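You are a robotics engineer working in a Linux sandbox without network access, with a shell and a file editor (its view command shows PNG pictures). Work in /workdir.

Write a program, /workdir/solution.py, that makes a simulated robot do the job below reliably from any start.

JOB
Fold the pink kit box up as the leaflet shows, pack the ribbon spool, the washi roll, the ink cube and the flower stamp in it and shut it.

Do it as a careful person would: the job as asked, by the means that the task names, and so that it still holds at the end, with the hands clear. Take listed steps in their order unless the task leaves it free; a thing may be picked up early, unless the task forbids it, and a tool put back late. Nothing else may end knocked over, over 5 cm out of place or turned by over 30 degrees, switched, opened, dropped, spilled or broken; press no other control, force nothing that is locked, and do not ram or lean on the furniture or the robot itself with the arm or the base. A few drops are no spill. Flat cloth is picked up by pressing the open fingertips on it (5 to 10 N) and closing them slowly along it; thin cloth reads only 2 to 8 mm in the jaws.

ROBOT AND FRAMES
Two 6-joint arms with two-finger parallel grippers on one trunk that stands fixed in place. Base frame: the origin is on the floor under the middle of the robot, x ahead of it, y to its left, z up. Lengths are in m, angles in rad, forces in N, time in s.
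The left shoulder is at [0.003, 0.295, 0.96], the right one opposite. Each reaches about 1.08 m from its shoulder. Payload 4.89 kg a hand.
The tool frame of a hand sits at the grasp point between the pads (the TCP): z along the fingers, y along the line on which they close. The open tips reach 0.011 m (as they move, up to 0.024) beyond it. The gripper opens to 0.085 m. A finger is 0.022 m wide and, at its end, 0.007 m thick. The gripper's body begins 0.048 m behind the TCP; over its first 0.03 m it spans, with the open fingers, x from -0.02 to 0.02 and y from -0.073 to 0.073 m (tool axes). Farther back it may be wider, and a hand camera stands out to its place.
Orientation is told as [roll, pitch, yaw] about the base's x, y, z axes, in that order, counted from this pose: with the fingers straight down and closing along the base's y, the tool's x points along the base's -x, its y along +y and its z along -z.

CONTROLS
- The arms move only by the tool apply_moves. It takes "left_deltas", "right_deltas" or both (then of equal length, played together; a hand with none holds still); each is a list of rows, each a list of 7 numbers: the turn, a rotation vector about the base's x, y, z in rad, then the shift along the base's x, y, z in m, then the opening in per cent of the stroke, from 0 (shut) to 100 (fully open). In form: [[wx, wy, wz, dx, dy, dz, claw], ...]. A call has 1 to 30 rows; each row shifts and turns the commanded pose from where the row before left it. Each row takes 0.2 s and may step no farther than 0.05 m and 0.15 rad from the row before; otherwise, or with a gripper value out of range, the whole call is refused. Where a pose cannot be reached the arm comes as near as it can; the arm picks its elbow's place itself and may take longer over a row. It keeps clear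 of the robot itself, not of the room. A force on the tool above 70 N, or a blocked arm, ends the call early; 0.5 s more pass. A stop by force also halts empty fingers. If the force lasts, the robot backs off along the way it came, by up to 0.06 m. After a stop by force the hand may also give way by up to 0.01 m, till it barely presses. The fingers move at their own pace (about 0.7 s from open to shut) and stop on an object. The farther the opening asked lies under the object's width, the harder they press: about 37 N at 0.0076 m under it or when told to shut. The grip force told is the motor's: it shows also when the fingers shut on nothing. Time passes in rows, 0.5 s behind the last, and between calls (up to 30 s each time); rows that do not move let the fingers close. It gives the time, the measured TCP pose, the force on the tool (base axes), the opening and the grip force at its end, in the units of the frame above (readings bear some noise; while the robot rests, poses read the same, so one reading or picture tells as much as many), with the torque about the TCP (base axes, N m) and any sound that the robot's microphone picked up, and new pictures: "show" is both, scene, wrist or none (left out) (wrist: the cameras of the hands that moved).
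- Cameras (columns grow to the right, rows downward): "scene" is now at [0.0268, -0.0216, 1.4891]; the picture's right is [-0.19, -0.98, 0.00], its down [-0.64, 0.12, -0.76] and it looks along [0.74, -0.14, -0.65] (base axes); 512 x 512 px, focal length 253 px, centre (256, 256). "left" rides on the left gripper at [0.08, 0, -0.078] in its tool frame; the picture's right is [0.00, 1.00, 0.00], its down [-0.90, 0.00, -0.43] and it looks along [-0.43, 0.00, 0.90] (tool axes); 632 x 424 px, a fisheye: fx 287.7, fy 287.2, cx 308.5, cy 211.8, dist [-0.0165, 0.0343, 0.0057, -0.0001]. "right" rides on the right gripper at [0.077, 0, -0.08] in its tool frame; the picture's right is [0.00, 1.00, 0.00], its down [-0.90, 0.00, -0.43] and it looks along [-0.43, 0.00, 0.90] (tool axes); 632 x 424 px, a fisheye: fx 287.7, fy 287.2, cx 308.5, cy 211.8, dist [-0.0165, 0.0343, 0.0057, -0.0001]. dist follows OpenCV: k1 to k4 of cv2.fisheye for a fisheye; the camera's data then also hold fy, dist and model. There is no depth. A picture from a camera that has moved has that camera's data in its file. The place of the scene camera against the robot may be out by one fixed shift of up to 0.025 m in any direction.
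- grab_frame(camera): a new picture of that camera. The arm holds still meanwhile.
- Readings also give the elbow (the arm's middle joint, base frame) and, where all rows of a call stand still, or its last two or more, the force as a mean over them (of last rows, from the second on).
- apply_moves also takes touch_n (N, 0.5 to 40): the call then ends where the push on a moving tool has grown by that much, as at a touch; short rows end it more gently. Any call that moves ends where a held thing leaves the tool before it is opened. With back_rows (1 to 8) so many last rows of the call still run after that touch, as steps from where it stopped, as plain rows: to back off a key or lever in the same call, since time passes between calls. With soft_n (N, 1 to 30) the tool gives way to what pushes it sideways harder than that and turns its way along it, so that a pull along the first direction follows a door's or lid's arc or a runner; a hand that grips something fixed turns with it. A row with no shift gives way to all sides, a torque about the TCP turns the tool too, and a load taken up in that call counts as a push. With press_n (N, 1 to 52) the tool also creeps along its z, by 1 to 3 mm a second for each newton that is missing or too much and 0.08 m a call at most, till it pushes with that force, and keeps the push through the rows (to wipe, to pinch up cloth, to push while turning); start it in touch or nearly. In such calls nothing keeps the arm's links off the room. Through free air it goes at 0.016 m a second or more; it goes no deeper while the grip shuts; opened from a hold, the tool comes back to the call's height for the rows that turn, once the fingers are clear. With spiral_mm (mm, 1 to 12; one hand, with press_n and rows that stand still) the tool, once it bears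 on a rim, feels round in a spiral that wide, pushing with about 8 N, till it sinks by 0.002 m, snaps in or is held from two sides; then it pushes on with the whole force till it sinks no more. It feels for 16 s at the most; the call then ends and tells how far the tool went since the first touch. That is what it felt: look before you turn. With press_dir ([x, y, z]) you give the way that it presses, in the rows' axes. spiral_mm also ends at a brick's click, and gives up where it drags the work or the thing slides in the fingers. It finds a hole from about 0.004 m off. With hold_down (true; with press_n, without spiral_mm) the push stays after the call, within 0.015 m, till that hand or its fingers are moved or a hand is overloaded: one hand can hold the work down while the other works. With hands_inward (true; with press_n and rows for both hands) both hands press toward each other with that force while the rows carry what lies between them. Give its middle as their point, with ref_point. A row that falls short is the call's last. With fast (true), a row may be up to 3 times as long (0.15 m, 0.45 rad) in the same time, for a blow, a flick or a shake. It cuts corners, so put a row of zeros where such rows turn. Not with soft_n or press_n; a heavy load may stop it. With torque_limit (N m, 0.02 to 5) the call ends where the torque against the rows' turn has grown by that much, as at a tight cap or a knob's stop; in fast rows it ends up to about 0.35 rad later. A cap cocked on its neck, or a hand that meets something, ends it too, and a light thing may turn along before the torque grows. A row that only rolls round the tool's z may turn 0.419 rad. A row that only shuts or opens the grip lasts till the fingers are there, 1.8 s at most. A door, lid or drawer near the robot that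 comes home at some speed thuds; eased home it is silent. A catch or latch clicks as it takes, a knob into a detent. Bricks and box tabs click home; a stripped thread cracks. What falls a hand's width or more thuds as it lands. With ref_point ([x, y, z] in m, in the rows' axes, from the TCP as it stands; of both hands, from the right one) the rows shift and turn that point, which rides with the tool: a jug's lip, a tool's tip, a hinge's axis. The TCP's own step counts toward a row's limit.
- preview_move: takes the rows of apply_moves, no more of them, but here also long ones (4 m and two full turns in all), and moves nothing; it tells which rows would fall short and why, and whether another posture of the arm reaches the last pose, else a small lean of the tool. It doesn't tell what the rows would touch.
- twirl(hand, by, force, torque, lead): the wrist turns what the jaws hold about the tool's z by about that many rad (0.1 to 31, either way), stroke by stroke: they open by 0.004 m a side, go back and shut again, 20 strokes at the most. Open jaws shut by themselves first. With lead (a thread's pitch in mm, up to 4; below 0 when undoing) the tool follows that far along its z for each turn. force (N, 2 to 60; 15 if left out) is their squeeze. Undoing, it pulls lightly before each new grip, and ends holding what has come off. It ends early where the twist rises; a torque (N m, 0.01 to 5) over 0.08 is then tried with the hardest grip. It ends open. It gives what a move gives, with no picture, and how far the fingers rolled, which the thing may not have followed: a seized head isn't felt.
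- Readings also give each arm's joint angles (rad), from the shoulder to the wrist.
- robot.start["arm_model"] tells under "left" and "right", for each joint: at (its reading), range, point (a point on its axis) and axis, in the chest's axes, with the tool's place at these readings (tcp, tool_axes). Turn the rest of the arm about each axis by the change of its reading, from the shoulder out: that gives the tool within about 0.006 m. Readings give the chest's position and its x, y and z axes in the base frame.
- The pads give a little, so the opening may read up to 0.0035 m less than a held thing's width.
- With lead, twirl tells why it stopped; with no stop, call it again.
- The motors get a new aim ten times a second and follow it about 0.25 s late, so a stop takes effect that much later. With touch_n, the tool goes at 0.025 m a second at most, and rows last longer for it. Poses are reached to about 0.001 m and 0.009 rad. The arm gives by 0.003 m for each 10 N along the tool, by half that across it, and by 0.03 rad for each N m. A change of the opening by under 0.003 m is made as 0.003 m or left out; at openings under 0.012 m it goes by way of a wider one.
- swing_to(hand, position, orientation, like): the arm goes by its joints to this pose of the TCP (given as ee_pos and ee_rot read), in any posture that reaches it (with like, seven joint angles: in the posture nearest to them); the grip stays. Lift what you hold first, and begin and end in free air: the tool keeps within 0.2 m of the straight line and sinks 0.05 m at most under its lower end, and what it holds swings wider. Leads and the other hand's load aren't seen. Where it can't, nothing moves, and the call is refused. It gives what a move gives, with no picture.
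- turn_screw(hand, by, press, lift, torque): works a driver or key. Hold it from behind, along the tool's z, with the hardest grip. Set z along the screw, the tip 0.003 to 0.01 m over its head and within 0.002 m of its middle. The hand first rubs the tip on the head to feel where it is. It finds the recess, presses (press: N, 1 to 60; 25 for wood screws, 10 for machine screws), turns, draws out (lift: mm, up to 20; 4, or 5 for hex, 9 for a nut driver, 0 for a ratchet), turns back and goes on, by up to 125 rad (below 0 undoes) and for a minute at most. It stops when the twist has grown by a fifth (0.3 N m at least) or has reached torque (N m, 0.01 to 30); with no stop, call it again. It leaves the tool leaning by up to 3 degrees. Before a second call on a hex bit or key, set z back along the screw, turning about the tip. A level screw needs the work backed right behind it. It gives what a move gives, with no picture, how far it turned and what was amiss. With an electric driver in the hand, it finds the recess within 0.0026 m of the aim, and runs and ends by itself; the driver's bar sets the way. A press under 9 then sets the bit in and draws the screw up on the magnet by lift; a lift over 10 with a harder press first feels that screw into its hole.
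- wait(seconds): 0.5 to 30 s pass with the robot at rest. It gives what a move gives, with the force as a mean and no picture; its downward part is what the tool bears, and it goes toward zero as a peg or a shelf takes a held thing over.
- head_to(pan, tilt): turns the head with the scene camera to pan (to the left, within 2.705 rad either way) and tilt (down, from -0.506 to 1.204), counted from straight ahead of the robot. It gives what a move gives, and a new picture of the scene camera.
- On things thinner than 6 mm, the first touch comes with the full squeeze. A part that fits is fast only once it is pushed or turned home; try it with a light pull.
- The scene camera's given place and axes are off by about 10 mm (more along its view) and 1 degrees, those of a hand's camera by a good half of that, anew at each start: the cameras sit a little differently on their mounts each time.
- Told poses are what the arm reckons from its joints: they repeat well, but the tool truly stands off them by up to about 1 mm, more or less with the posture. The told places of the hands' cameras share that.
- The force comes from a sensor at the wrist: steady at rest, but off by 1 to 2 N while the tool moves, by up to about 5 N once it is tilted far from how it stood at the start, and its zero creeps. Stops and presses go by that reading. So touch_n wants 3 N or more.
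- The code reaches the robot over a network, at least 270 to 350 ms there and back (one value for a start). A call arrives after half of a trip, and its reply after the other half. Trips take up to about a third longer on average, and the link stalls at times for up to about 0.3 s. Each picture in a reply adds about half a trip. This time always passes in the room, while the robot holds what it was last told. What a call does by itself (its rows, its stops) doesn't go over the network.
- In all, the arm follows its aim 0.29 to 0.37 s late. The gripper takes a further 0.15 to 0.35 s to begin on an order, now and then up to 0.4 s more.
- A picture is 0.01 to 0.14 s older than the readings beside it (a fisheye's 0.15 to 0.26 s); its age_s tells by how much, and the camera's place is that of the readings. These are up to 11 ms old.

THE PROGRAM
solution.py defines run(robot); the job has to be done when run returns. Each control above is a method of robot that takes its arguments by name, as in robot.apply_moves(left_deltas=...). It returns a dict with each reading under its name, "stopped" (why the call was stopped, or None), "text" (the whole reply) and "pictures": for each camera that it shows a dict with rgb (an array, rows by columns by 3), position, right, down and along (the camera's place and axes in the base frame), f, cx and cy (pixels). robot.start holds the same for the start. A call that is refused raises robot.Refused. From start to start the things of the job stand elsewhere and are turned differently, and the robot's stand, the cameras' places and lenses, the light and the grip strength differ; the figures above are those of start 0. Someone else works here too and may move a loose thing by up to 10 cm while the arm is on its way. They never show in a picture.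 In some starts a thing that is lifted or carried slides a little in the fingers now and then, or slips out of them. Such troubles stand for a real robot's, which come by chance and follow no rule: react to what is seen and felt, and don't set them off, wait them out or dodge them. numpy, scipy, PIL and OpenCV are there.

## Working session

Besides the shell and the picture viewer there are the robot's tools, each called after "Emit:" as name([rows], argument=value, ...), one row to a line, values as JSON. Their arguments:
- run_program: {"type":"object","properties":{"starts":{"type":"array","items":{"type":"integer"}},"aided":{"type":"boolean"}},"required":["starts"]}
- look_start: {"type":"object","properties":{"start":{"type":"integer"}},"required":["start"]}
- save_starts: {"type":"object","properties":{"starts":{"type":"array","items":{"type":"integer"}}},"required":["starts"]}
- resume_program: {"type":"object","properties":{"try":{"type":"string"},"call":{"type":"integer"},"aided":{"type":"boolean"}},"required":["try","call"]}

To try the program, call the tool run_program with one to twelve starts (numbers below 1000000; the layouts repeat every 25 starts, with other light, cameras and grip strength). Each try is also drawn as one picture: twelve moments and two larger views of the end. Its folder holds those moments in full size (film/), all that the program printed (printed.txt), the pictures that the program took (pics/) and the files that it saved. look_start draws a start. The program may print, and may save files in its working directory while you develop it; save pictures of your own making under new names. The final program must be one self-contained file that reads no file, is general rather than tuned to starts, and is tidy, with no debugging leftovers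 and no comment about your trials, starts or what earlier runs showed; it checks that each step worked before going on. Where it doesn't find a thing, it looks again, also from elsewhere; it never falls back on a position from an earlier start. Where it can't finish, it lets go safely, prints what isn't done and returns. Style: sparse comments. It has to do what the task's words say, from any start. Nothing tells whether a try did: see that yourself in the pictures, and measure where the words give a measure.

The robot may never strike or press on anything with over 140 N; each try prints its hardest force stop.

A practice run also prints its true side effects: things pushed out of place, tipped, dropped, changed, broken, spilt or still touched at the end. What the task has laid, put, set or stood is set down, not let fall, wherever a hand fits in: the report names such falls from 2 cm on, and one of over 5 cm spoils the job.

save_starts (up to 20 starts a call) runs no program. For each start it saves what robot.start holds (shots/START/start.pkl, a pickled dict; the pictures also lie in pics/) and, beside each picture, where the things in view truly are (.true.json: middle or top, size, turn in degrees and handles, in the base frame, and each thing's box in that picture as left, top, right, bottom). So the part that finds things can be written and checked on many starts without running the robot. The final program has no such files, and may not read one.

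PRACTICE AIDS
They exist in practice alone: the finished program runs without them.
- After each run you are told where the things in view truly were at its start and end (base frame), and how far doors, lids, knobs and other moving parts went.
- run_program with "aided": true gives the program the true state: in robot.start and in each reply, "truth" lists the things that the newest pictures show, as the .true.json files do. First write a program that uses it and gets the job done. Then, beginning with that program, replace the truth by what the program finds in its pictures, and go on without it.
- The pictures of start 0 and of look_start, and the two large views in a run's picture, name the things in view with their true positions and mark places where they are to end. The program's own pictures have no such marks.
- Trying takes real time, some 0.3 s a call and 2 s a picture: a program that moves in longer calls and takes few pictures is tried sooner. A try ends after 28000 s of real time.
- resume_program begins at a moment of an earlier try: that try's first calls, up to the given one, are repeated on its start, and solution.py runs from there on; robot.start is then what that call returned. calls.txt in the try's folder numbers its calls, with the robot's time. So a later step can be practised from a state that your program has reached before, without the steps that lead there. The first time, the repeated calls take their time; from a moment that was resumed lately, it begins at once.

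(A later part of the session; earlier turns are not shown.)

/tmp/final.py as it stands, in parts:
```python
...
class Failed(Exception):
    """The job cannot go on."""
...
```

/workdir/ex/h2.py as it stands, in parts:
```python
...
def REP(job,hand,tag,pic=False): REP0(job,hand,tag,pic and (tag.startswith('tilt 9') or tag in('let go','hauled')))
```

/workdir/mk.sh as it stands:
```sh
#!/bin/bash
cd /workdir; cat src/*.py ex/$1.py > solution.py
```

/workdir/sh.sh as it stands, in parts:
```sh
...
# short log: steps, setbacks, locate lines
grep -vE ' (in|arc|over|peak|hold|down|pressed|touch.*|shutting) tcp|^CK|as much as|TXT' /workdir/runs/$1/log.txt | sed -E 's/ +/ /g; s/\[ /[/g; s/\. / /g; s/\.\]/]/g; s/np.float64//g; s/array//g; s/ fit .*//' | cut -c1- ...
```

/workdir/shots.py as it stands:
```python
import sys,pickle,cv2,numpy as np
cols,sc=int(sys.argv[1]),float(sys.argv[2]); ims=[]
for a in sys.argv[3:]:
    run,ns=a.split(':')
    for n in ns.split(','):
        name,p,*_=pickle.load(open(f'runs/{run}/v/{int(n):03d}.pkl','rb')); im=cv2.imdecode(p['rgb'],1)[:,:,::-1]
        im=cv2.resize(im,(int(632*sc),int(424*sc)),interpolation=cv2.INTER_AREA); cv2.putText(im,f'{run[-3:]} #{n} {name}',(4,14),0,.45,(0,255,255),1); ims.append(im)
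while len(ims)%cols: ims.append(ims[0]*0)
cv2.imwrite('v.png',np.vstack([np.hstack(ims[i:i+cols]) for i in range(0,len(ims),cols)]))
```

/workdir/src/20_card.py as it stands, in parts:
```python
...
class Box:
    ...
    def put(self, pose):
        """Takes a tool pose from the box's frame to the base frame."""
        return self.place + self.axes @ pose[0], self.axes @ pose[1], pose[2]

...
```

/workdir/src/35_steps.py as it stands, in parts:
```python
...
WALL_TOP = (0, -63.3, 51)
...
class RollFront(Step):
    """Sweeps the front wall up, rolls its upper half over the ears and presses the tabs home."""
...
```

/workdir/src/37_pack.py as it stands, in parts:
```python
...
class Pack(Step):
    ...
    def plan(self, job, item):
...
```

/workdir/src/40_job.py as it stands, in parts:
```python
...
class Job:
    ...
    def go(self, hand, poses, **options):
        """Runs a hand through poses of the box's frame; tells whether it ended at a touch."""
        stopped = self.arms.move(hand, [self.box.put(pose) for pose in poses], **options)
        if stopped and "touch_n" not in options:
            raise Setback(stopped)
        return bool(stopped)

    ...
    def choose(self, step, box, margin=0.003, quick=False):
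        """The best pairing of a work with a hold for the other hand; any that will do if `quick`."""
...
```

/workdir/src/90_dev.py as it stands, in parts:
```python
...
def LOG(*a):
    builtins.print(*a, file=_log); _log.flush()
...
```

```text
truly, at the start (base frame, m): pink kit box middle [0.769, 0.025, 0.741], turned -27.0 degrees; ribbon spool middle [0.847, -0.28, 0.754], turned -20.0 degrees; pink kit box inside top [0.77, 0.026, 0.743], turned -27.0 degrees; washi roll middle [0.917, -0.309, 0.752], turned -20.0 degrees; ink cube middle [0.814, -0.359, 0.754], turned -25.0 degrees; flower stamp middle [0.883, -0.388, 0.754], turned -25.0 degrees; pink kit box left front ear middle [0.633, -0.009, 0.741], turned to -0.0 degrees (shut 90.0, open 0.0); pink kit box left side middle [0.675, 0.073, 0.741], turned to -0.0 degrees (shut 90.0, open 0.0); pink kit box left back ear middle [0.717, 0.153, 0.741], turned to 0.0 degrees (shut 90.0, open 0.0); pink kit box front wall middle [0.727, -0.056, 0.741], turned to -0.0 degrees (shut 90.0, open 0.0); pink kit box wall top middle [0.714, -0.08, 0.741], turned to -0.0 degrees (shut 90.0, open 0.0); pink kit box inner wall middle [0.702, -0.104, 0.741], turned to -0.0 degrees (shut 90.0, open 0.0); pink kit box back wall middle [0.811, 0.105, 0.741], turned to -0.0 degrees (shut 90.0, open 0.0); pink kit box left lid wing middle [0.767, 0.227, 0.741], turned to 0.0 degrees (shut 90.0, open 0.0); pink kit box lid middle [0.85, 0.181, 0.741], turned to 0.0 degrees (shut 90.0, open 0.0); pink kit box right front ear middle [0.82, -0.106, 0.741], turned to -0.0 degrees (shut 90.0, open 0.0)
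truly, at the end (base frame, m): pink kit box middle [0.769, 0.027, 0.741], turned -29.0 degrees; ribbon spool middle [0.847, -0.28, 0.754], turned -20.0 degrees; pink kit box inside top [0.77, 0.028, 0.743], turned -29.0 degrees; washi roll middle [0.917, -0.309, 0.752], turned -20.0 degrees; ink cube middle [0.814, -0.359, 0.754], turned -25.0 degrees; pink kit box left lid wing middle [0.774, 0.229, 0.742], turned to 0.2 degrees (shut 90.0, open 0.0); pink kit box left back ear middle [0.745, 0.115, 0.773], turned to 85.6 degrees (shut 90.0, open 0.0); pink kit box left side middle [0.691, 0.071, 0.764], turned to 69.6 degrees (shut 90.0, open 0.0); pink kit box wall top middle [0.713, -0.072, 0.755], turned to 88.6 degrees (shut 90.0, open 0.0); pink kit box inner wall middle [0.725, -0.051, 0.755], turned to 87.4 degrees (shut 90.0, open 0.0); pink kit box left front ear middle [0.683, 0.002, 0.774], turned to 90.5 degrees (shut 90.0, open 0.0); pink kit box front wall middle [0.724, -0.052, 0.747], turned to 12.1 degrees (shut 90.0, open 0.0); pink kit box right front ear middle [0.792, -0.06, 0.774], turned to 88.2 degrees (shut 90.0, open 0.0); pink kit box back wall middle [0.813, 0.106, 0.742], turned to 0.1 degrees (shut 90.0, open 0.0); goods tray middle [0.866, -0.334, 0.746], turned -22.0 degrees; pink kit box lid middle [0.856, 0.18, 0.742], turned to -0.1 degrees (shut 90.0, open 0.0)
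truly, parts that move: pink kit box left front ear turns from 90 (shut) to 0 (open) degrees: -0 at the start, -6.7 to 148 on the way, 90.5 at the end; pink kit box left side turns from 90 (shut) to 0 (open) degrees: -0 at the start, -0 to 137.8 on the way, 69.6 at the end; pink kit box left back ear turns from 90 (shut) to 0 (open) degrees: 0 at the start, -6.7 to 147 on the way, 85.6 at the end; pink kit box front wall turns from 90 (shut) to 0 (open) degrees: -0 at the start, -0.5 to 91.5 on the way, 12.1 at the end; pink kit box wall top turns from 90 (shut) to 0 (open) degrees: -0 at the start, -0.7 to 98.2 on the way, 88.6 at the end; pink kit box inner wall turns from 90 (shut) to 0 (open) degrees: -0 at the start, -0 to 95.9 on the way, 87.4 at the end; pink kit box back wall turns from 90 (shut) to 0 (open) degrees: -0 at the start, -2.6 to 0.3 on the way, 0.1 at the end; pink kit box left lid wing turns from 90 (shut) to 0 (open) degrees: 0 at the start, 0 to 0.3 on the way, 0.2 at the end
Stopped: it went wrong time and again. Not done: roll the front wall over and lock its tabs; fold the back wall; fold a wing of the lid; fold a wing of the lid; fold the lid's flap; stand the box upright; pack the goods; tuck the flap in and shut the lid.

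start 421: the program ran to its end; ended at 915 s after 324 calls; force stops 0; side effects: none; picture: runs/034_start421/film.png
truly, at the start (base frame, m): pink kit box middle [0.757, -0.007, 0.741], turned -60.0 degrees; ribbon spool middle [0.802, -0.352, 0.754], turned -159.0 degrees; pink kit box inside top [0.759, -0.006, 0.743], turned -60.0 degrees; washi roll middle [0.73, -0.377, 0.752], turned -159.0 degrees; ink cube middle [0.774, -0.271, 0.754], turned -164.0 degrees; flower stamp middle [0.704, -0.295, 0.754], turned -164.0 degrees; pink kit box left front ear middle [0.625, 0.039, 0.741], turned to -0.0 degrees (shut 90.0, open 0.0); pink kit box left side middle [0.705, 0.085, 0.741], turned to -0.0 degrees (shut 90.0, open 0.0); pink kit box front wall middle [0.678, -0.052, 0.741], turned to -0.0 degrees (shut 90.0, open 0.0); pink kit box left back ear middle [0.783, 0.129, 0.741], turned to 0.0 degrees (shut 90.0, open 0.0); pink kit box wall top middle [0.655, -0.065, 0.741], turned to -0.0 degrees (shut 90.0, open 0.0); pink kit box inner wall middle [0.631, -0.079, 0.741], turned to -0.0 degrees (shut 90.0, open 0.0); pink kit box back wall middle [0.836, 0.038, 0.741], turned to -0.0 degrees (shut 90.0, open 0.0); pink kit box left lid wing middle [0.866, 0.164, 0.741], turned to 0.0 degrees (shut 90.0, open 0.0); pink kit box right front ear middle [0.729, -0.144, 0.741], turned to -0.0 degrees (shut 90.0, open 0.0); pink kit box right side middle [0.809, -0.099, 0.741], turned to -0.0 degrees (shut 90.0, open 0.0)
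truly, at the end (base frame, m): pink kit box inside top [0.673, -0.003, 0.743], turned -25.0 degrees; pink kit box wall top middle [0.645, -0.062, 0.79], turned to 89.3 degrees (shut 90.0, open 0.0); pink kit box left lid wing middle [0.605, 0.032, 0.772], turned to 90.8 degrees (shut 90.0, open 0.0); pink kit box front wall middle [0.644, -0.065, 0.766], turned to 89.4 degrees (shut 90.0, open 0.0); pink kit box left side middle [0.599, 0.03, 0.766], turned to 90.0 degrees (shut 90.0, open 0.0); pink kit box inner wall middle [0.647, -0.059, 0.766], turned to 89.8 degrees (shut 90.0, open 0.0); pink kit box lid flap middle [0.649, -0.055, 0.771], turned to 87.3 degrees (shut 90.0, open 0.0); goods tray middle [0.752, -0.324, 0.746], turned -161.0 degrees; pink kit box back wall middle [0.701, 0.056, 0.766], turned to 87.3 degrees (shut 90.0, open 0.0); pink kit box lid middle [0.675, 0.001, 0.79], turned to 92.2 degrees (shut 90.0, open 0.0); pink kit box right lid wing middle [0.744, -0.034, 0.772], turned to 89.5 degrees (shut 90.0, open 0.0); pink kit box right side middle [0.746, -0.04, 0.766], turned to 89.5 degrees (shut 90.0, open 0.0)
truly, parts that move: pink kit box left front ear turns from 90 (shut) to 0 (open) degrees: -0 at the start, -4.4 to 151.4 on the way, 89.6 at the end; pink kit box left side turns from 90 (shut) to 0 (open) degrees: -0 at the start, -0 to 136.6 on the way, 90 at the end; pink kit box front wall turns from 90 (shut) to 0 (open) degrees: -0 at the start, -2 to 93.7 on the way, 89.4 at the end; pink kit box left back ear turns from 90 (shut) to 0 (open) degrees: 0 at the start, -4.4 to 147.2 on the way, 89.4 at the end; pink kit box wall top turns from 90 (shut) to 0 (open) degrees: -0 at the start, -0.5 to 97.7 on the way, 89.3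 at the end; pink kit box inner wall turns from 90 (shut) to 0 (open) degrees: -0 at the start, -1.6 to 108.9 on the way, 89.8 at the end; pink kit box back wall turns from 90 (shut) to 0 (open) degrees: -0 at the start, -8.7 to 90.5 on the way, 87.3 at the end; pink kit box left lid wing turns from 90 (shut) to 0 (open) degrees: 0 at the start, 0 to 153.5 on the way, 90.8 at the end

start 437: the program ran to its end; ended at 924 s after 341 calls; force stops 0; side effects: none; picture: runs/034_start437/film.png
truly, at the start (base frame, m): pink kit box middle [0.76, -0.028, 0.741], turned -8.0 degrees; ribbon spool middle [0.84, -0.351, 0.754], turned -171.0 degrees; pink kit box inside top [0.76, -0.027, 0.743], turned -8.0 degrees; washi roll middle [0.764, -0.359, 0.752], turned -171.0 degrees; ink cube middle [0.83, -0.266, 0.754], turned -176.0 degrees; flower stamp middle [0.757, -0.274, 0.754], turned -176.0 degrees; pink kit box left side middle [0.655, -0.014, 0.741], turned to -0.0 degrees (shut 90.0, open 0.0); pink kit box left back ear middle [0.668, 0.075, 0.741], turned to 0.0 degrees (shut 90.0, open 0.0); goods tray middle [0.797, -0.312, 0.746], turned -174.0 degrees; pink kit box left front ear middle [0.643, -0.106, 0.741], turned to -0.0 degrees (shut 90.0, open 0.0); pink kit box inner wall middle [0.74, -0.172, 0.741], turned to 0.0 degrees (shut 90.0, open 0.0); pink kit box left lid wing middle [0.69, 0.162, 0.741], turned to 0.0 degrees (shut 90.0, open 0.0); pink kit box wall top middle [0.744, -0.146, 0.741], turned to -0.0 degrees (shut 90.0, open 0.0); pink kit box back wall middle [0.772, 0.062, 0.741], turned to -0.0 degrees (shut 90.0, open 0.0); pink kit box front wall middle [0.748, -0.118, 0.741], turned to -0.0 degrees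 (shut 90.0, open 0.0); pink kit box lid middle [0.784, 0.146, 0.741], turned to -0.0 degrees (shut 90.0, open 0.0)
truly, at the end (base frame, m): pink kit box middle [0.729, -0.002, 0.741], turned 0.0 degrees; pink kit box inside top [0.729, 0.0, 0.743], turned 0.0 degrees; pink kit box wall top middle [0.729, -0.066, 0.79], turned to 90.0 degrees (shut 90.0, open 0.0); pink kit box front wall middle [0.729, -0.069, 0.766], turned to 89.4 degrees (shut 90.0, open 0.0); goods tray middle [0.797, -0.312, 0.746], turned -174.0 degrees; pink kit box back wall middle [0.728, 0.066, 0.766], turned to 87.3 degrees (shut 90.0, open 0.0); pink kit box left side middle [0.647, -0.003, 0.766], turned to 89.8 degrees (shut 90.0, open 0.0); pink kit box left lid wing middle [0.653, 0.002, 0.772], turned to 92.1 degrees (shut 90.0, open 0.0); pink kit box inner wall middle [0.729, -0.062, 0.766], turned to 89.1 degrees (shut 90.0, open 0.0); pink kit box lid flap middle [0.729, -0.057, 0.771], turned to 87.3 degrees (shut 90.0, open 0.0); pink kit box lid middle [0.729, 0.005, 0.79], turned to 92.3 degrees (shut 90.0, open 0.0)
truly, parts that move: pink kit box left side turns from 90 (shut) to 0 (open) degrees: -0 at the start, -0 to 138.2 on the way, 89.8 at the end; pink kit box left back ear turns from 90 (shut) to 0 (open) degrees: 0 at the start, -7.6 to 151.5 on the way, 89.4 at the end; pink kit box left front ear turns from 90 (shut) to 0 (open) degrees: -0 at the start, -7.6 to 147 on the way, 89.6 at the end; pink kit box inner wall turns from 90 (shut) to 0 (open) degrees: 0 at the start, 0 to 108.5 on the way, 89.1 at the end; pink kit box left lid wing turns from 90 (shut) to 0 (open) degrees: 0 at the start, 0 to 156 on the way, 92.1 at the end; pink kit box wall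 top turns from 90 (shut) to 0 (open) degrees: -0 at the start, -0.1 to 98.5 on the way, 90 at the end; pink kit box back wall turns from 90 (shut) to 0 (open) degrees: -0 at the start, -0.3 to 90.5 on the way, 87.3 at the end; pink kit box front wall turns from 90 (shut) to 0 (open) degrees: -0 at the start, -7 to 91.3 on the way, 89.4 at the end
```

```bash
cd /workdir; grep -n "lift the front" runs/034_start419/log.txt | head -1; awk '/lift the front/{p=1} p' runs/034_start419/log.txt | sed 's/Lbe=[0-9]* //g; s/Rbe=[0-9]* //g; s/np.float64//g' | cut -c1-250 | head -75
```

```text
53:== t306 lift the front wall right 0.001 ((0, 45, 2.8), array([2.09, 0.42, 0.7 ]))
== t306 lift the front wall right 0.001 ((0, 45, 2.8), array([2.09, 0.42, 0.7 ]))
  #108 confirm left [0.767 0.025] -29.5 err[-1.1 -0.3] 0.5 z-0.1 doubt 0.8 apart 1.1 discord 0.06 n99
  #110 t322 l hold tcp[-2. 47. 28.] e[0. 0. 0.] F[ 1.4 -2.5 28.1] w0.0/10 | 
  #111 confirm left [0.766 0.024] -29.3 err[-1.2 -1.8] 0.7 z-0.1 doubt 0.9 apart 2.8 discord 0.06 n73
  #113 t328 r touch -1.4 tcp[  -0. -146.   21.] e[0. 0. 0.] F[-1.4  0.5  1.8] w60.1/0 | 
  #114 t330 r in tcp[   0. -138.   21.] e[ 0.1 -1.6  0.2] F[-0.7 -4.5  2.5] w61.1/3 | 
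  #115 t331 r in tcp[   0. -138.   20.] e[ 0.2 -3.2  0.1] F[-2.  -7.4  3.2] w62.0/5 | 
  #116 t332 r in tcp[   0. -138.   21.] e[ 0.1 -4.   0.2] F[ 0.3 -7.6  3.4] w62.3/4 | 
  #118 t342 r arc tcp[  0. -82.  98.] e[ 0.3 -1.3 -0.2] F[-0.1 -3.6  1.1] w60.8/2 | 
  #122 locate right [0.769 0.027] -29.6 err[-0.1  0.4] -0.6 z-0.1 doubt 0.8 discord 0.00 [ 0 53] n152 fit Ls=82 Rs=81 Lfe=86 Rfe=86 front=30 top=24 inner=2 | true 0 fr=28 Lfe=87 Ls=81 Rfe=84 Rs=81 top=24
CK 122
== t349 roll the front wall over and lock its tabs right 0.0079 ((0, 45, 2.8), array([2.09, 0.42, 0.7 ]))
  #129 t372 r open tcp[  1. -64.  82.] e[0.6 0.4 2.5] F[ 0.3 -0.7  3.6] w47.7/0 | 
  #130 t374 r astride tcp[  1. -63.  62.] e[0.6 0.8 4.1] F[-0.7  0.3  5.9] w47.7/1 | 
  #132 t380 r down tcp[  1. -53.  30.] e[1.  0.8 2.2] F[-0.5  0.2  3.3] w31.6/2 | 
  #136 t388 r pinch tcp[  1. -61.  31.] e[0.6 2.1 2.1] F[0.3 3.1 2.2] w16.4/18 | 
  #138 t394 r pressed tcp[ -0. -62.  73.] e[-0.   0.9 14.2] F[-6.  -3.5 28.7] w0.0/10 | 
  #141 locate right [0.769 0.028] -29.5 err[-0.3  0.6] -0.5 z-0.1 doubt 0.9 discord 0.04 [755 364 366 280 136 128  52] n161 fit Ls=82 Rs=82 Lfe=86 Rfe=86 front=34 top=57 inner=40 | true 0 fr=45 in=53 Lfe=87 Ls=81 Rfe=85 Rs=81
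CK 141
== t399 roll the front wall over and lock its tabs right 0.0079 ((0, 45, 2.8), array([2.09, 0.42, 0.7 ]))
  #148 t416 r open tcp[ -0. -63.  80.] e[-0.4  0.6  0.5] F[-0.4  0.6  0.1] w45.6/0 | 
  #149 t418 r astride tcp[ -0. -63.  60.] e[-0.   0.8  2.1] F[0.8 1.5 4.1] w46.5/0 | 
  #151 t423 r down tcp[  0. -53.  29.] e[0.  1.1 0.5] F[1.1 1.7 2.3] w33.2/0 | 
  #155 t430 r pinch tcp[  0. -62.  29.] e[0.2 1.1 0.6] F[-0.   1.   1.4] w0.0/16 | 
  #157 t436 r pressed tcp[  0. -63.  59.] e[ 0.1  0.6 -0.3] F[-0.3 -0.1  0. ] w0.0/16 | 
  #160 locate right [0.768 0.027] -29.6 err[-0.7 -0.8] -0.6 z-0.1 doubt 0.8 discord 0.00 [595 250 295 211 226 236   8] n181 fit Ls=81 Rs=82 Lfe=87 Rfe=86 front=29 top=54 inner=39 | true 0 fr=14 in=53 Lfe=87 Ls=80 Rfe=85 Rs=79
CK 160
== t440 roll the front wall over and lock its tabs right 0.0079 ((0, 45, 2.8), array([2.09, 0.42, 0.7 ]))
  #167 t458 r open tcp[  0. -64.  80.] e[0.1 0.  0.2] F[-0.4  0.   0. ] w45.9/0 | 
  #168 t460 r astride tcp[  0. -64.  58.] e[ 0.4 -0.2  0.5] F[-0.4 -0.3  1.4] w45.9/0 | 
  #170 t465 r down tcp[ -0. -54.  30.] e[-0.  -0.4  2.3] F[-0.3 -1.5  4.4] w32.9/1 | 
  #174 t471 r pinch tcp[  0. -62.  30.] e[0.1 1.  0.8] F[-1.2  1.3  1.8] w0.0/16 | 
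  #176 t478 r pressed tcp[  0. -63.  59.] e[ 0.3  0.3 -0. ] F[-0.1  0.2  0. ] w0.0/16 | 
  #179 locate right [0.768 0.028] -29.8 err[-1.2  0. ] -0.8 z-0.1 doubt 0.8 discord 0.02 [745 263 298 255 168 179  28] n175 fit Ls=75 Rs=82 Lfe=87 Rfe=86 front=32 top=55 inner=39 | true 0 fr=13 in=87 Lfe=90 Ls=72 Rfe=88 Rs=71
CK 179
== t482 roll the front wall over and lock its tabs right 0.0079 ((0, 45, 2.8), array([2.09, 0.42, 0.7 ]))
  #186 t500 r open tcp[ -1. -64.  80.] e[-0.7  0.4  0.5] F[-0.5 -0.2 -0.2] w45.9/0 | 
  #187 t502 r astride tcp[ -0. -64.  58.] e[-0.3  0.3  0.3] F[-0.4 -0.1  0.1] w45.9/0 | 
  #189 t507 r down tcp[ -0. -54.  30.] e[-0.4  0.1  1.9] F[ 0.2 -0.6  4. ] w32.5/1 | 
  #193 t513 r pinch tcp[ -0. -62.  30.] e[-0.2  0.9  0.8] F[-1.   1.4  1.4] w0.0/15 | 
  #195 t520 r pressed tcp[  0. -63.  59.] e[ 0.3  0.4 -0.1] F[-0.7 -0.   0.1] w0.0/16 | 
  #198 locate right [0.767 0.028] -29.9 err[-2.  -0.3] -0.9 z-0.1 doubt 0.9 discord 0.03 [741 264 305 259 164 176  33] n176 fit Ls=74 Rs=82 Lfe=87 Rfe=86 front=32 top=55 inner=39 | true 0 fr=12 in=88 Lfe=90 Ls=70 Rfe=87 Rs=69
CK 198
== t524 roll the front wall over and lock its tabs right 0.0079 ((0, 45, 2.8), array([2.09, 0.42, 0.7 ]))
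  #205 t543 r open tcp[  1. -64.  80.] e[ 0.7  0.2 -0.3] F[-0.3 -0.1  0. ] w45.9/0 | 
  #206 t545 r astride tcp[  0. -64.  58.] e[ 0.   0.5 -0.1] F[-0.5  0.1  0. ] w45.9/0 | 
  #208 t550 r down tcp[  0. -54.  30.] e[0.3 0.4 1.6] F[ 0.4 -2.2  4.9] w32.9/1 | 
  #212 t556 r pinch tcp[  1. -63.  29.] e[0.7 0.5 0.5] F[-1.9  0.2  1.9] w0.0/15 | 
  #214 t563 r pressed tcp[  0. -63.  59.] e[ 0.2  0.1 -0.1] F[-0.2 -0.2  0.2] w0.0/16 | 
  #217 locate right [0.767 0.028] -29.9 err[-2.   0.1] -0.9 z-0.1 doubt 0.9 discord 0.02 [737 263 308 261 161 174  34] n176 fit Ls=74 Rs=82 Lfe=87 Rfe=86 front=32 top=55 inner=39 | true 0 fr=12 in=87 Lfe=90 Ls=70 Rfe=88 Rs=69
CK 217
Traceback (most recent call last):
  File "solution.py", line 1734, in run
    job.work()
    ~~~~~~~~^^
  File "solution.py", line 1708, in work
    raise Failed("it went wrong time and again")
<run_path>.Failed: it went wrong time and again

END t578 calls 221 cpu 33 left 8 | fr=12 in=87 Lfe=90 Ls=70 Rfe=88 Rs=69 top=89
```

```bash
cd /workdir; for r in runs/034_*; do echo "--- $r"; grep -E "^haul|SETBACK|STOP|TEST|Error|not seen|thud|short" $r/log.txt | cut -c1-140; done
```

```text
--- runs/034_start400
haul 1 0.036 0.036 597 goals 2 trials 10 of 10 ('left', array([0.743, 0.001, 0.739]), -12, 30)
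SETBACK the ink cube did not stay in the fingers
   #316 STOP stopped in row 10 (right hand): the held thing left the tool; the commanded pose is now the measured one
SETBACK stopped in row 10 (right hand): the held thing left the tool; the commanded pose is now the measured one
   not seen flower stamp 0.41
   not seen flower stamp 0.0
   not seen flower stamp 0.0
--- runs/034_start401
haul 7 0.008 0.05 707 goals 1 trials 9 of 9 ('left', array([0.693, 0.003, 0.74 ]), -168, -86)
--- runs/034_start404
   #85 STOP stopped in row 9 (left hand): the held thing left the tool; the commanded pose is now the measured one
haul 7 0.01 0.053 416 goals 3 trials 10 of 10 ('left', array([0.69 , 0.256, 0.739]), 21, 73)
--- runs/034_start407
haul 1 0.029 0.029 441 goals 81 trials 5 of 9 ('left', array([0.532, 0.419, 0.74 ]), -110, -133)
haul 1 0.055 0.055 862 goals 40 trials 4 of 4 ('left', array([0.658, 0.293, 0.74 ]), 33, 143)
SETBACK the box has been moved
--- runs/034_start408
haul 7 0.013 0.045 738 goals 1 trials 14 of 14 ('left', array([0.674, 0.005, 0.739]), -155, 14)
SETBACK the box has been moved
--- runs/034_start409
SETBACK the box has been moved
SETBACK the box has been moved
   #148 STOP stopped in row 3 (right hand): the held thing left the tool; the commanded pose is now the measured one
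   not seen ink cube 0.13
   not seen ink cube 0.14
   not seen ink cube 0.17
SETBACK the box has been moved
--- runs/034_start410
haul 1 0.029 0.029 369 goals 1 trials 14 of 14 ('left', array([ 0.695, -0.006,  0.739]), -12, -19)
   #135 STOP stopped in row 3 (right hand): the held thing left the tool; the commanded pose is now the measured one
   #136 STOP stopped in row 1 (right hand): the held thing left the tool; the commanded pose is now the measured one
TEST haul
haul 1 0.066 0.066 711 goals 1 trials 7 of 7 ('left', array([ 0.675, -0.004,  0.739]), -25, -12)
   not seen flower stamp 0.29
--- runs/034_start412
haul 7 0.012 0.057 433 goals 1 trials 9 of 9 ('left', array([0.733, 0.004, 0.739]), 0, 8)
   #129 STOP stopped in row 3 (right hand): the held thing left the tool; the commanded pose is now the measured one
TEST flip
--- runs/034_start415
SETBACK the box has been moved
haul 1 0.016 0.016 692 goals 1 trials 9 of 9 ('left', array([0.693, 0.002, 0.74 ]), -168, 86)
--- runs/034_start419
   #82 STOP stopped in row 6 (right hand): the held thing left the tool; the commanded pose is now the measured one
--- runs/034_start421
   #148 STOP stopped in row 3 (right hand): the held thing left the tool; the commanded pose is now the measured one
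haul 7 -0.002 0.039 673 goals 1 trials 7 of 7 ('left', array([ 0.673, -0.003,  0.74 ]), -25, 38)
--- runs/034_start437
haul 7 0.01 0.055 442 goals 1 trials 9 of 9 ('left', array([0.733, 0.004, 0.74 ]), 0, 8)
   #133 STOP stopped in row 3 (right hand): the held thing left the tool; the commanded pose is now the measured one
TEST flip
SETBACK the box has been moved
SETBACK the washi roll did not stay in the fingers
```

```bash
cd /workdir; grep -h -A7 "^== .*roll the front" runs/034_start4{00,01,04,07,09,12,15,21}/log.txt | grep -E "open|astride|down|pinch|pressed" | cut -c1-100 | sort -k4,4 -s | awk '{print}' | head -40; grep -h "locate" runs/034_start419/log.txt | tail -6 | sed 's/.*| true//' ; python3 shots.py 3 1 034_start419:122,141,160
```

```text
  #143 t420 r astride tcp[ -0. -63.  62.] e[-0.1  0.6  4.5] F[-0.7  1.1  7.3] w46.2/1 | 
  #144 t430 l astride tcp[ -0. -63.  61.] e[-0.1  1.1  2.7] F[1.1 0.2 6.1] w46.5/1 | 
  #140 t423 r astride tcp[  1. -62.  64.] e[0.9 1.6 6. ] F[-1.1  4.1 10.9] w47.5/4 | 
  #142 t412 l astride tcp[ -0. -63.  60.] e[-0.2  1.   2.4] F[-0.4  0.5  5.2] w46.8/1 | 
  #145 t405 r astride tcp[  0. -63.  60.] e[0.2 1.5 1.9] F[0.4 0.4 4.9] w47.1/1 | 
  #126 t375 r astride tcp[  0. -64.  62.] e[0.2 0.  4.5] F[0.4 1.4 7.4] w46.0/2 | 
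  #168 t505 l astride tcp[  0. -63.  61.] e[0.4 0.9 3.3] F[0.6 0.2 6.7] w46.4/1 | 
  #143 t412 r astride tcp[ -0. -61.  65.] e[-0.1  2.9  7.4] F[-0.   3.4 12.8] w48.1/4 | 
  #145 t425 r down tcp[ -0. -54.  30.] e[-0.1  0.2  1.4] F[-0.9  1.   3.4] w32.0/1 | 
  #146 t435 l down tcp[ -0. -53.  29.] e[-0.1  0.8  0.4] F[0.1 1.9 2.1] w32.1/2 | 
  #142 t428 r down tcp[  0. -53.  28.] e[ 0.3  0.8 -0.3] F[0.  1.7 1.3] w32.4/1 | 
  #144 t417 l down tcp[ -0. -54.  29.] e[-0.   0.2  1.1] F[-0.9  1.5  3.2] w32.4/2 | 
  #147 t411 r down tcp[ -1. -54.  28.] e[-0.7  0.1 -0.5] F[ 1.4 -0.1  1.6] w33.3/2 | 
  #128 t380 r down tcp[  0. -54.  29.] e[ 0.2 -0.4  0.5] F[-0.5  2.6  2.2] w32.0/1 | 
  #170 t510 l down tcp[  0. -53.  29.] e[0.2 1.4 1.3] F[-0.3  1.3  2.5] w32.4/1 | 
  #145 t417 r down tcp[  0. -54.  30.] e[0.2 0.3 1.8] F[ 1.  -1.9  5.6] w31.3/3 | 
  #142 t418 r open tcp[ -0. -64.  82.] e[-0.   0.3  2.2] F[-0.9  0.1  3.7] w45.9/1 | 
  #143 t428 l open tcp[ -0. -64.  81.] e[-0.2  0.4  1. ] F[ 0.2 -1.   3.2] w45.9/0 | 
  #139 t421 r open tcp[  1. -64.  81.] e[ 0.8 -0.   1.6] F[ 0.4 -1.1  3.2] w46.4/0 | 
  #141 t410 l open tcp[ -0. -63.  82.] e[-0.2  0.6  2.3] F[ 0.4 -0.7  3.6] w46.4/0 | 
  #144 t403 r open tcp[ -0. -63.  81.] e[-0.2  0.8  1.6] F[ 1.3 -0.3  3.4] w46.7/0 | 
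  #125 t373 r open tcp[  0. -64.  81.] e[ 0.3 -0.1  1.3] F[0.7 0.  2.9] w45.6/0 | 
  #167 t503 l open tcp[  0. -63.  82.] e[0.3 0.7 2.3] F[ 0.  -1.4  4.2] w46.4/0 | 
  #142 t410 r open tcp[ -0. -63.  83.] e[-0.   1.   3.1] F[1.3 0.2 5.2] w46.7/0 | 
  #149 t432 r pinch tcp[ -0. -64.  30.] e[-0.  -0.8  1.5] F[-3.  -0.5  4.6] w9.2/27 | 
  #150 t442 l pinch tcp[ -0. -64.  29.] e[-0.4 -1.1  0.3] F[ 1.3 -2.9  1.4] w9.3/24 | 
  #146 t436 r pinch tcp[  0. -63.  29.] e[0.2 0.  0.2] F[0.  0.9 0.9] w9.4/20 | 
  #148 t423 l pinch tcp[  0. -65.  30.] e[ 0.  -1.4  1.1] F[ 1.1 -5.3  3.5] w9.2/16 | 
  #152 t420 r pinch tcp[ -0. -65.  29.] e[-0.2 -1.9 -0.1] F[-1.9 -6.9 -0.7] w9.1/24 | 
  #133 t389 r pinch tcp[  0. -64.  29.] e[ 0.1 -0.7  0.5] F[-0.9 -1.9  1.3] w9.4/15 | 
  #174 t518 l pinch tcp[ -0. -64.  30.] e[-0.1 -0.8  0.9] F[-0.3 -3.9  1.5] w9.2/30 | 
  #150 t427 r pinch tcp[  0. -64.  29.] e[ 0.4 -1.  -0.1] F[ 2.5 -3.3  1.8] w9.3/36 | 
  #151 t438 r pressed tcp[  0. -62.  74.] e[ 0.1  1.  15.1] F[-6.2 -0.6 30.5] w0.0/22 | 
  #152 t450 l pressed tcp[ -1. -63.  74.] e[-0.6  0.7 14.7] F[ 6.9 -2.7 30.8] w0.0/29 | 
  #148 t442 r pressed tcp[  0. -62.  75.] e[ 0.2  0.9 15.8] F[-8.8  0.2 27.4] w0.0/26 | 
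  #154 t427 r pressed tcp[ -0. -62.  74.] e[-0.3  1.7 15. ] F[-6.3 -1.9 31.2] w0.0/15 | 
  #135 t396 r pressed tcp[  0. -62.  75.] e[ 0.   1.4 15.3] F[-8.5 -0.5 29.5] w0.0/32 | 
  #176 t525 l pressed tcp[ -0. -62.  74.] e[-0.3  1.3 15.2] F[ 6.6 -3.4 31.2] w0.0/29 | 
  #152 t434 r pressed tcp[ -0. -62.  74.] e[-0.   1.4 15.2] F[-0.4 -4.  29.9] w0.0/26 | 
 0 fr=28 Lbe=86 Lfe=87 Ls=81 Rbe=86 Rfe=84 Rs=81 top=24
 0 fr=45 in=53 Lbe=86 Lfe=87 Ls=81 Rbe=86 Rfe=85 Rs=81
 0 fr=14 in=53 Lbe=86 Lfe=87 Ls=80 Rbe=86 Rfe=85 Rs=79
 0 fr=13 in=87 Lbe=86 Lfe=90 Ls=72 Rbe=86 Rfe=88 Rs=71
 0 fr=12 in=88 Lbe=86 Lfe=90 Ls=70 Rbe=86 Rfe=87 Rs=69
 0 fr=12 in=87 Lbe=86 Lfe=90 Ls=70 Rbe=86 Rfe=88 Rs=69
```

View /workdir/v.png

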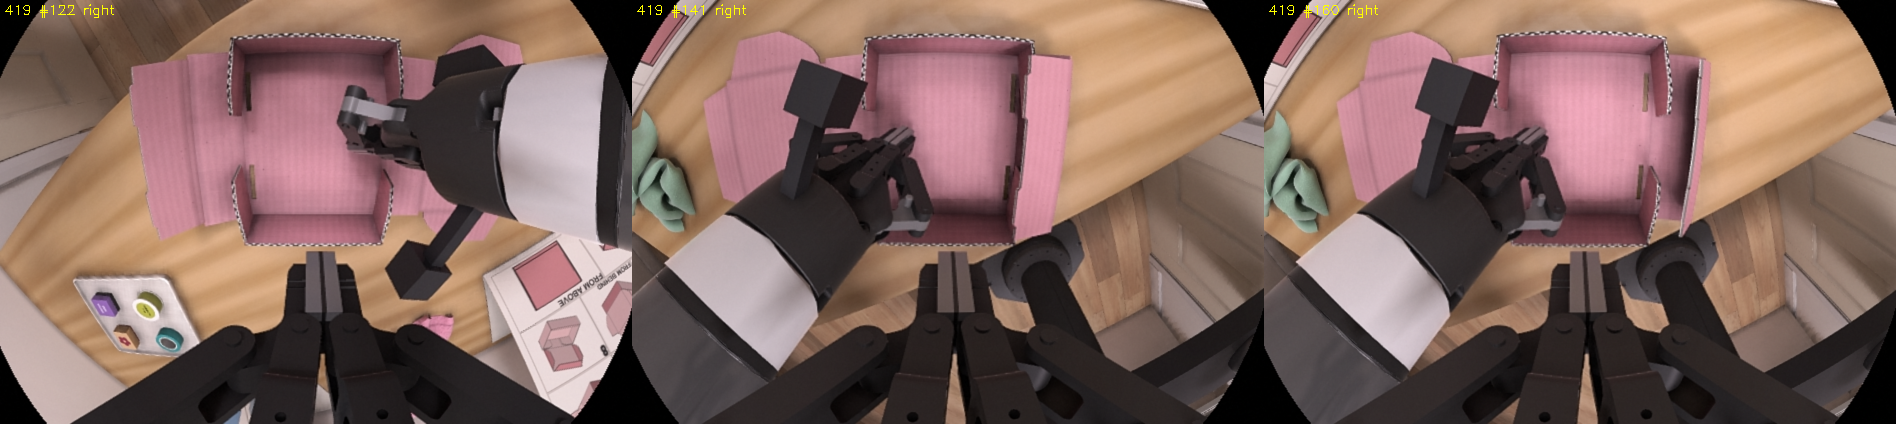

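```bash
cd /workdir; cat > ex/h3.py <<'E'
RESUME={419:('034',122)}
def work(job):
    hand='right'; plan=job.choose(job.stages[0][0],job.box); finger=plan.work.data; LOG(plan.hand,finger)
    at=functools.partial(RollFront.astride,finger); NCALL[0]=132
    job.arms.aim[hand]=job.box.put(at(-38,4.5))
    def middle(z,width=0.0): return at(WALL_TOP[1]+width/2,z,width)
    REP(job,hand,'down',True)
    for width in (26.0,20.0,15.0):
        job.go(hand,[at(-68.5+width,4.5,width)]*3); REP(job,hand,'w',True)
    job.go(hand,[middle(4.5)]*3); REP(job,hand,'pinch',True)
    for z in (5.5,7,8.5,10):
        job.go(hand,[middle(z)]*2); REP(job,hand,'up',True)
    raise Failed('enough')
Job.work=work
Job.back_off=lambda job:None; Job.park=lambda job,h:True
E
./mk.sh h3
```

```text
(no output)
```

Emit:
resume_program(try="034_start419", call=132, aided=true)

```text
start 419: the program ran to its end; ended at 402 s after 18 calls; force stops 0; side effects: kit box is still touched; kit box front is still touched; kit box inner is still touched; picture: runs/035_start419/film.png
truly, at the start (base frame, m): pink kit box middle [0.769, 0.025, 0.741], turned -27.0 degrees; ribbon spool middle [0.847, -0.28, 0.754], turned -20.0 degrees; pink kit box inside top [0.77, 0.026, 0.743], turned -27.0 degrees; washi roll middle [0.917, -0.309, 0.752], turned -20.0 degrees; ink cube middle [0.814, -0.359, 0.754], turned -25.0 degrees; flower stamp middle [0.883, -0.388, 0.754], turned -25.0 degrees; pink kit box left front ear middle [0.633, -0.009, 0.741], turned to -0.0 degrees (shut 90.0, open 0.0); pink kit box left side middle [0.675, 0.073, 0.741], turned to -0.0 degrees (shut 90.0, open 0.0); pink kit box left back ear middle [0.717, 0.153, 0.741], turned to 0.0 degrees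 (shut 90.0, open 0.0); pink kit box front wall middle [0.727, -0.056, 0.741], turned to -0.0 degrees (shut 90.0, open 0.0); pink kit box wall top middle [0.714, -0.08, 0.741], turned to -0.0 degrees (shut 90.0, open 0.0); pink kit box inner wall middle [0.702, -0.104, 0.741], turned to -0.0 degrees (shut 90.0, open 0.0); pink kit box back wall middle [0.811, 0.105, 0.741], turned to -0.0 degrees (shut 90.0, open 0.0); pink kit box left lid wing middle [0.767, 0.227, 0.741], turned to 0.0 degrees (shut 90.0, open 0.0); pink kit box lid middle [0.85, 0.181, 0.741], turned to 0.0 degrees (shut 90.0, open 0.0); pink kit box right front ear middle [0.82, -0.106, 0.741], turned to -0.0 degrees (shut 90.0, open 0.0)
truly, at the end (base frame, m): pink kit box middle [0.769, 0.027, 0.742], turned -29.0 degrees; ribbon spool middle [0.847, -0.28, 0.754], turned -20.0 degrees; pink kit box inside top [0.77, 0.028, 0.744], turned -29.0 degrees; washi roll middle [0.917, -0.309, 0.752], turned -20.0 degrees; ink cube middle [0.814, -0.359, 0.754], turned -25.0 degrees; flower stamp middle [0.883, -0.388, 0.754], turned -25.0 degrees; pink kit box inner wall middle [0.739, -0.025, 0.769], turned to 108.4 degrees (shut 90.0, open 0.0); pink kit box front wall middle [0.736, -0.031, 0.767], turned to 89.9 degrees (shut 90.0, open 0.0); pink kit box wall top middle [0.738, -0.028, 0.792], turned to 71.8 degrees (shut 90.0, open 0.0); pink kit box back wall middle [0.814, 0.106, 0.741], turned to 0.9 degrees (shut 90.0, open 0.0); pink kit box right front ear middle [0.784, -0.054, 0.768], turned to 89.6 degrees (shut 90.0, open 0.0); pink kit box left front ear middle [0.692, -0.002, 0.768], turned to 89.6 degrees (shut 90.0, open 0.0); pink kit box left back ear middle [0.753, 0.111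, 0.766], turned to 85.7 degrees (shut 90.0, open 0.0); pink kit box right back ear middle [0.849, 0.057, 0.766], turned to 86.2 degrees (shut 90.0, open 0.0); pink kit box left side middle [0.698, 0.068, 0.766], turned to 88.5 degrees (shut 90.0, open 0.0); pink kit box right side middle [0.841, -0.013, 0.766], turned to 88.6 degrees (shut 90.0, open 0.0)
truly, parts that move: pink kit box left front ear turns from 90 (shut) to 0 (open) degrees: -0 at the start, -6.7 to 148 on the way, 89.6 at the end; pink kit box left side turns from 90 (shut) to 0 (open) degrees: -0 at the start, -0 to 137.8 on the way, 88.5 at the end; pink kit box left back ear turns from 90 (shut) to 0 (open) degrees: 0 at the start, -6.7 to 147 on the way, 85.7 at the end; pink kit box front wall turns from 90 (shut) to 0 (open) degrees: -0 at the start, -0.5 to 91.5 on the way, 89.9 at the end; pink kit box wall top turns from 90 (shut) to 0 (open) degrees: -0 at the start, -0.7 to 98.2 on the way, 71.8 at the end; pink kit box inner wall turns from 90 (shut) to 0 (open) degrees: -0 at the start, -0 to 108.5 on the way, 108.4 at the end; pink kit box back wall turns from 90 (shut) to 0 (open) degrees: -0 at the start, -2.6 to 0.9 on the way, 0.9 at the end; pink kit box left lid wing turns from 90 (shut) to 0 (open) degrees: 0 at the start, 0 to 0.3 on the way, 0.3 at the end
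Stopped: enough. Not done: roll the front wall over and lock its tabs; fold the back wall; fold a wing of the lid; fold a wing of the lid; fold the lid's flap; stand the box upright; pack the goods; tuck the flap in and shut the lid.
```

```bash
cd /workdir; sed 's/[LR]be=[0-9]* //g' runs/035_start419/log.txt | grep "#" | cut -c1-190; ls runs/035_start419/v; python3 shots.py 3 1 035_start419:133,139,141
```

```text
  #133 t380 r down tcp[  1. -53.  30.] e[0.9 0.9 2. ] F[-0.5  0.2  3.3] w31.6/2 | fr=90 in=52 Lfe=90 Ls=91 Rfe=90 Rs=90 top=98 box [ 0. -0.  1.] 1 t0
  #135 t385 r w tcp[  1. -56.  30.] e[ 0.6 -0.1  1. ] F[ 1.4 -0.4  1.5] w26.7/3 | fr=90 in=59 Lfe=90 Ls=90 Rfe=90 Rs=90 top=98 box [ 0. -0.  1.] 1 t0
  #137 t388 r w tcp[  1. -57.  30.] e[0.7 1.1 1.2] F[2.1 2.4 0.6] w23.9/9 | fr=89 in=68 Lfe=90 Ls=90 Rfe=90 Rs=90 top=92 box [ 0. -0.  1.] 1 t0
  #139 t390 r w tcp[  0. -59.  30.] e[0.4 1.9 1.4] F[ 0.9  4.4 -0.4] w20.5/11 | fr=89 in=82 Lfe=90 Ls=89 Rfe=90 Rs=89 top=83 box [ 0. -0.  1.] 1 t0
  #141 t393 r pinch tcp[  0. -62.  31.] e[0.4 1.3 1.8] F[1.7 2.7 2.4] w15.2/15 | fr=89 in=100 Lfe=90 Ls=89 Rfe=90 Rs=89 top=72 box [ 0. -0.  1.] 1 t0
  #143 t395 r up tcp[  0. -63.  31.] e[0.2 0.5 1. ] F[1.7 2.  0.3] w13.6/11 | fr=90 in=106 Lfe=90 Ls=89 Rfe=90 Rs=89 top=70 box [ 0. -0.  1.] 1 t0
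  #145 t397 r up tcp[  0. -64.  31.] e[ 0.3 -1.2 -0.6] F[-0.7 -3.4  0.5] w9.3/20 | fr=90 in=108 Lfe=90 Ls=89 Rfe=90 Rs=89 top=72 box [ 0. -0.  1.] -0 t0
  #147 t399 r up tcp[  0. -64.  31.] e[ 0.3 -1.2 -2. ] F[ 0.3 -2.  -5.7] w9.3/19 | fr=90 in=108 Lfe=90 Ls=89 Rfe=90 Rs=89 top=72 box [ 0. -0.  1.] -0 t0
  #149 t401 r up tcp[  1. -64.  32.] e[ 0.5 -0.7 -2.1] F[-0.8 -2.8 -7.2] w9.3/20 | bk=1 fr=90 in=108 Lfe=90 Ls=88 Rfe=90 Rs=89 top=72 box [ 0. -0.  2.] -0 t1
133.pkl
135.pkl
137.pkl
139.pkl
141.pkl
143.pkl
145.pkl
147.pkl
149.pkl
150.pkl
```

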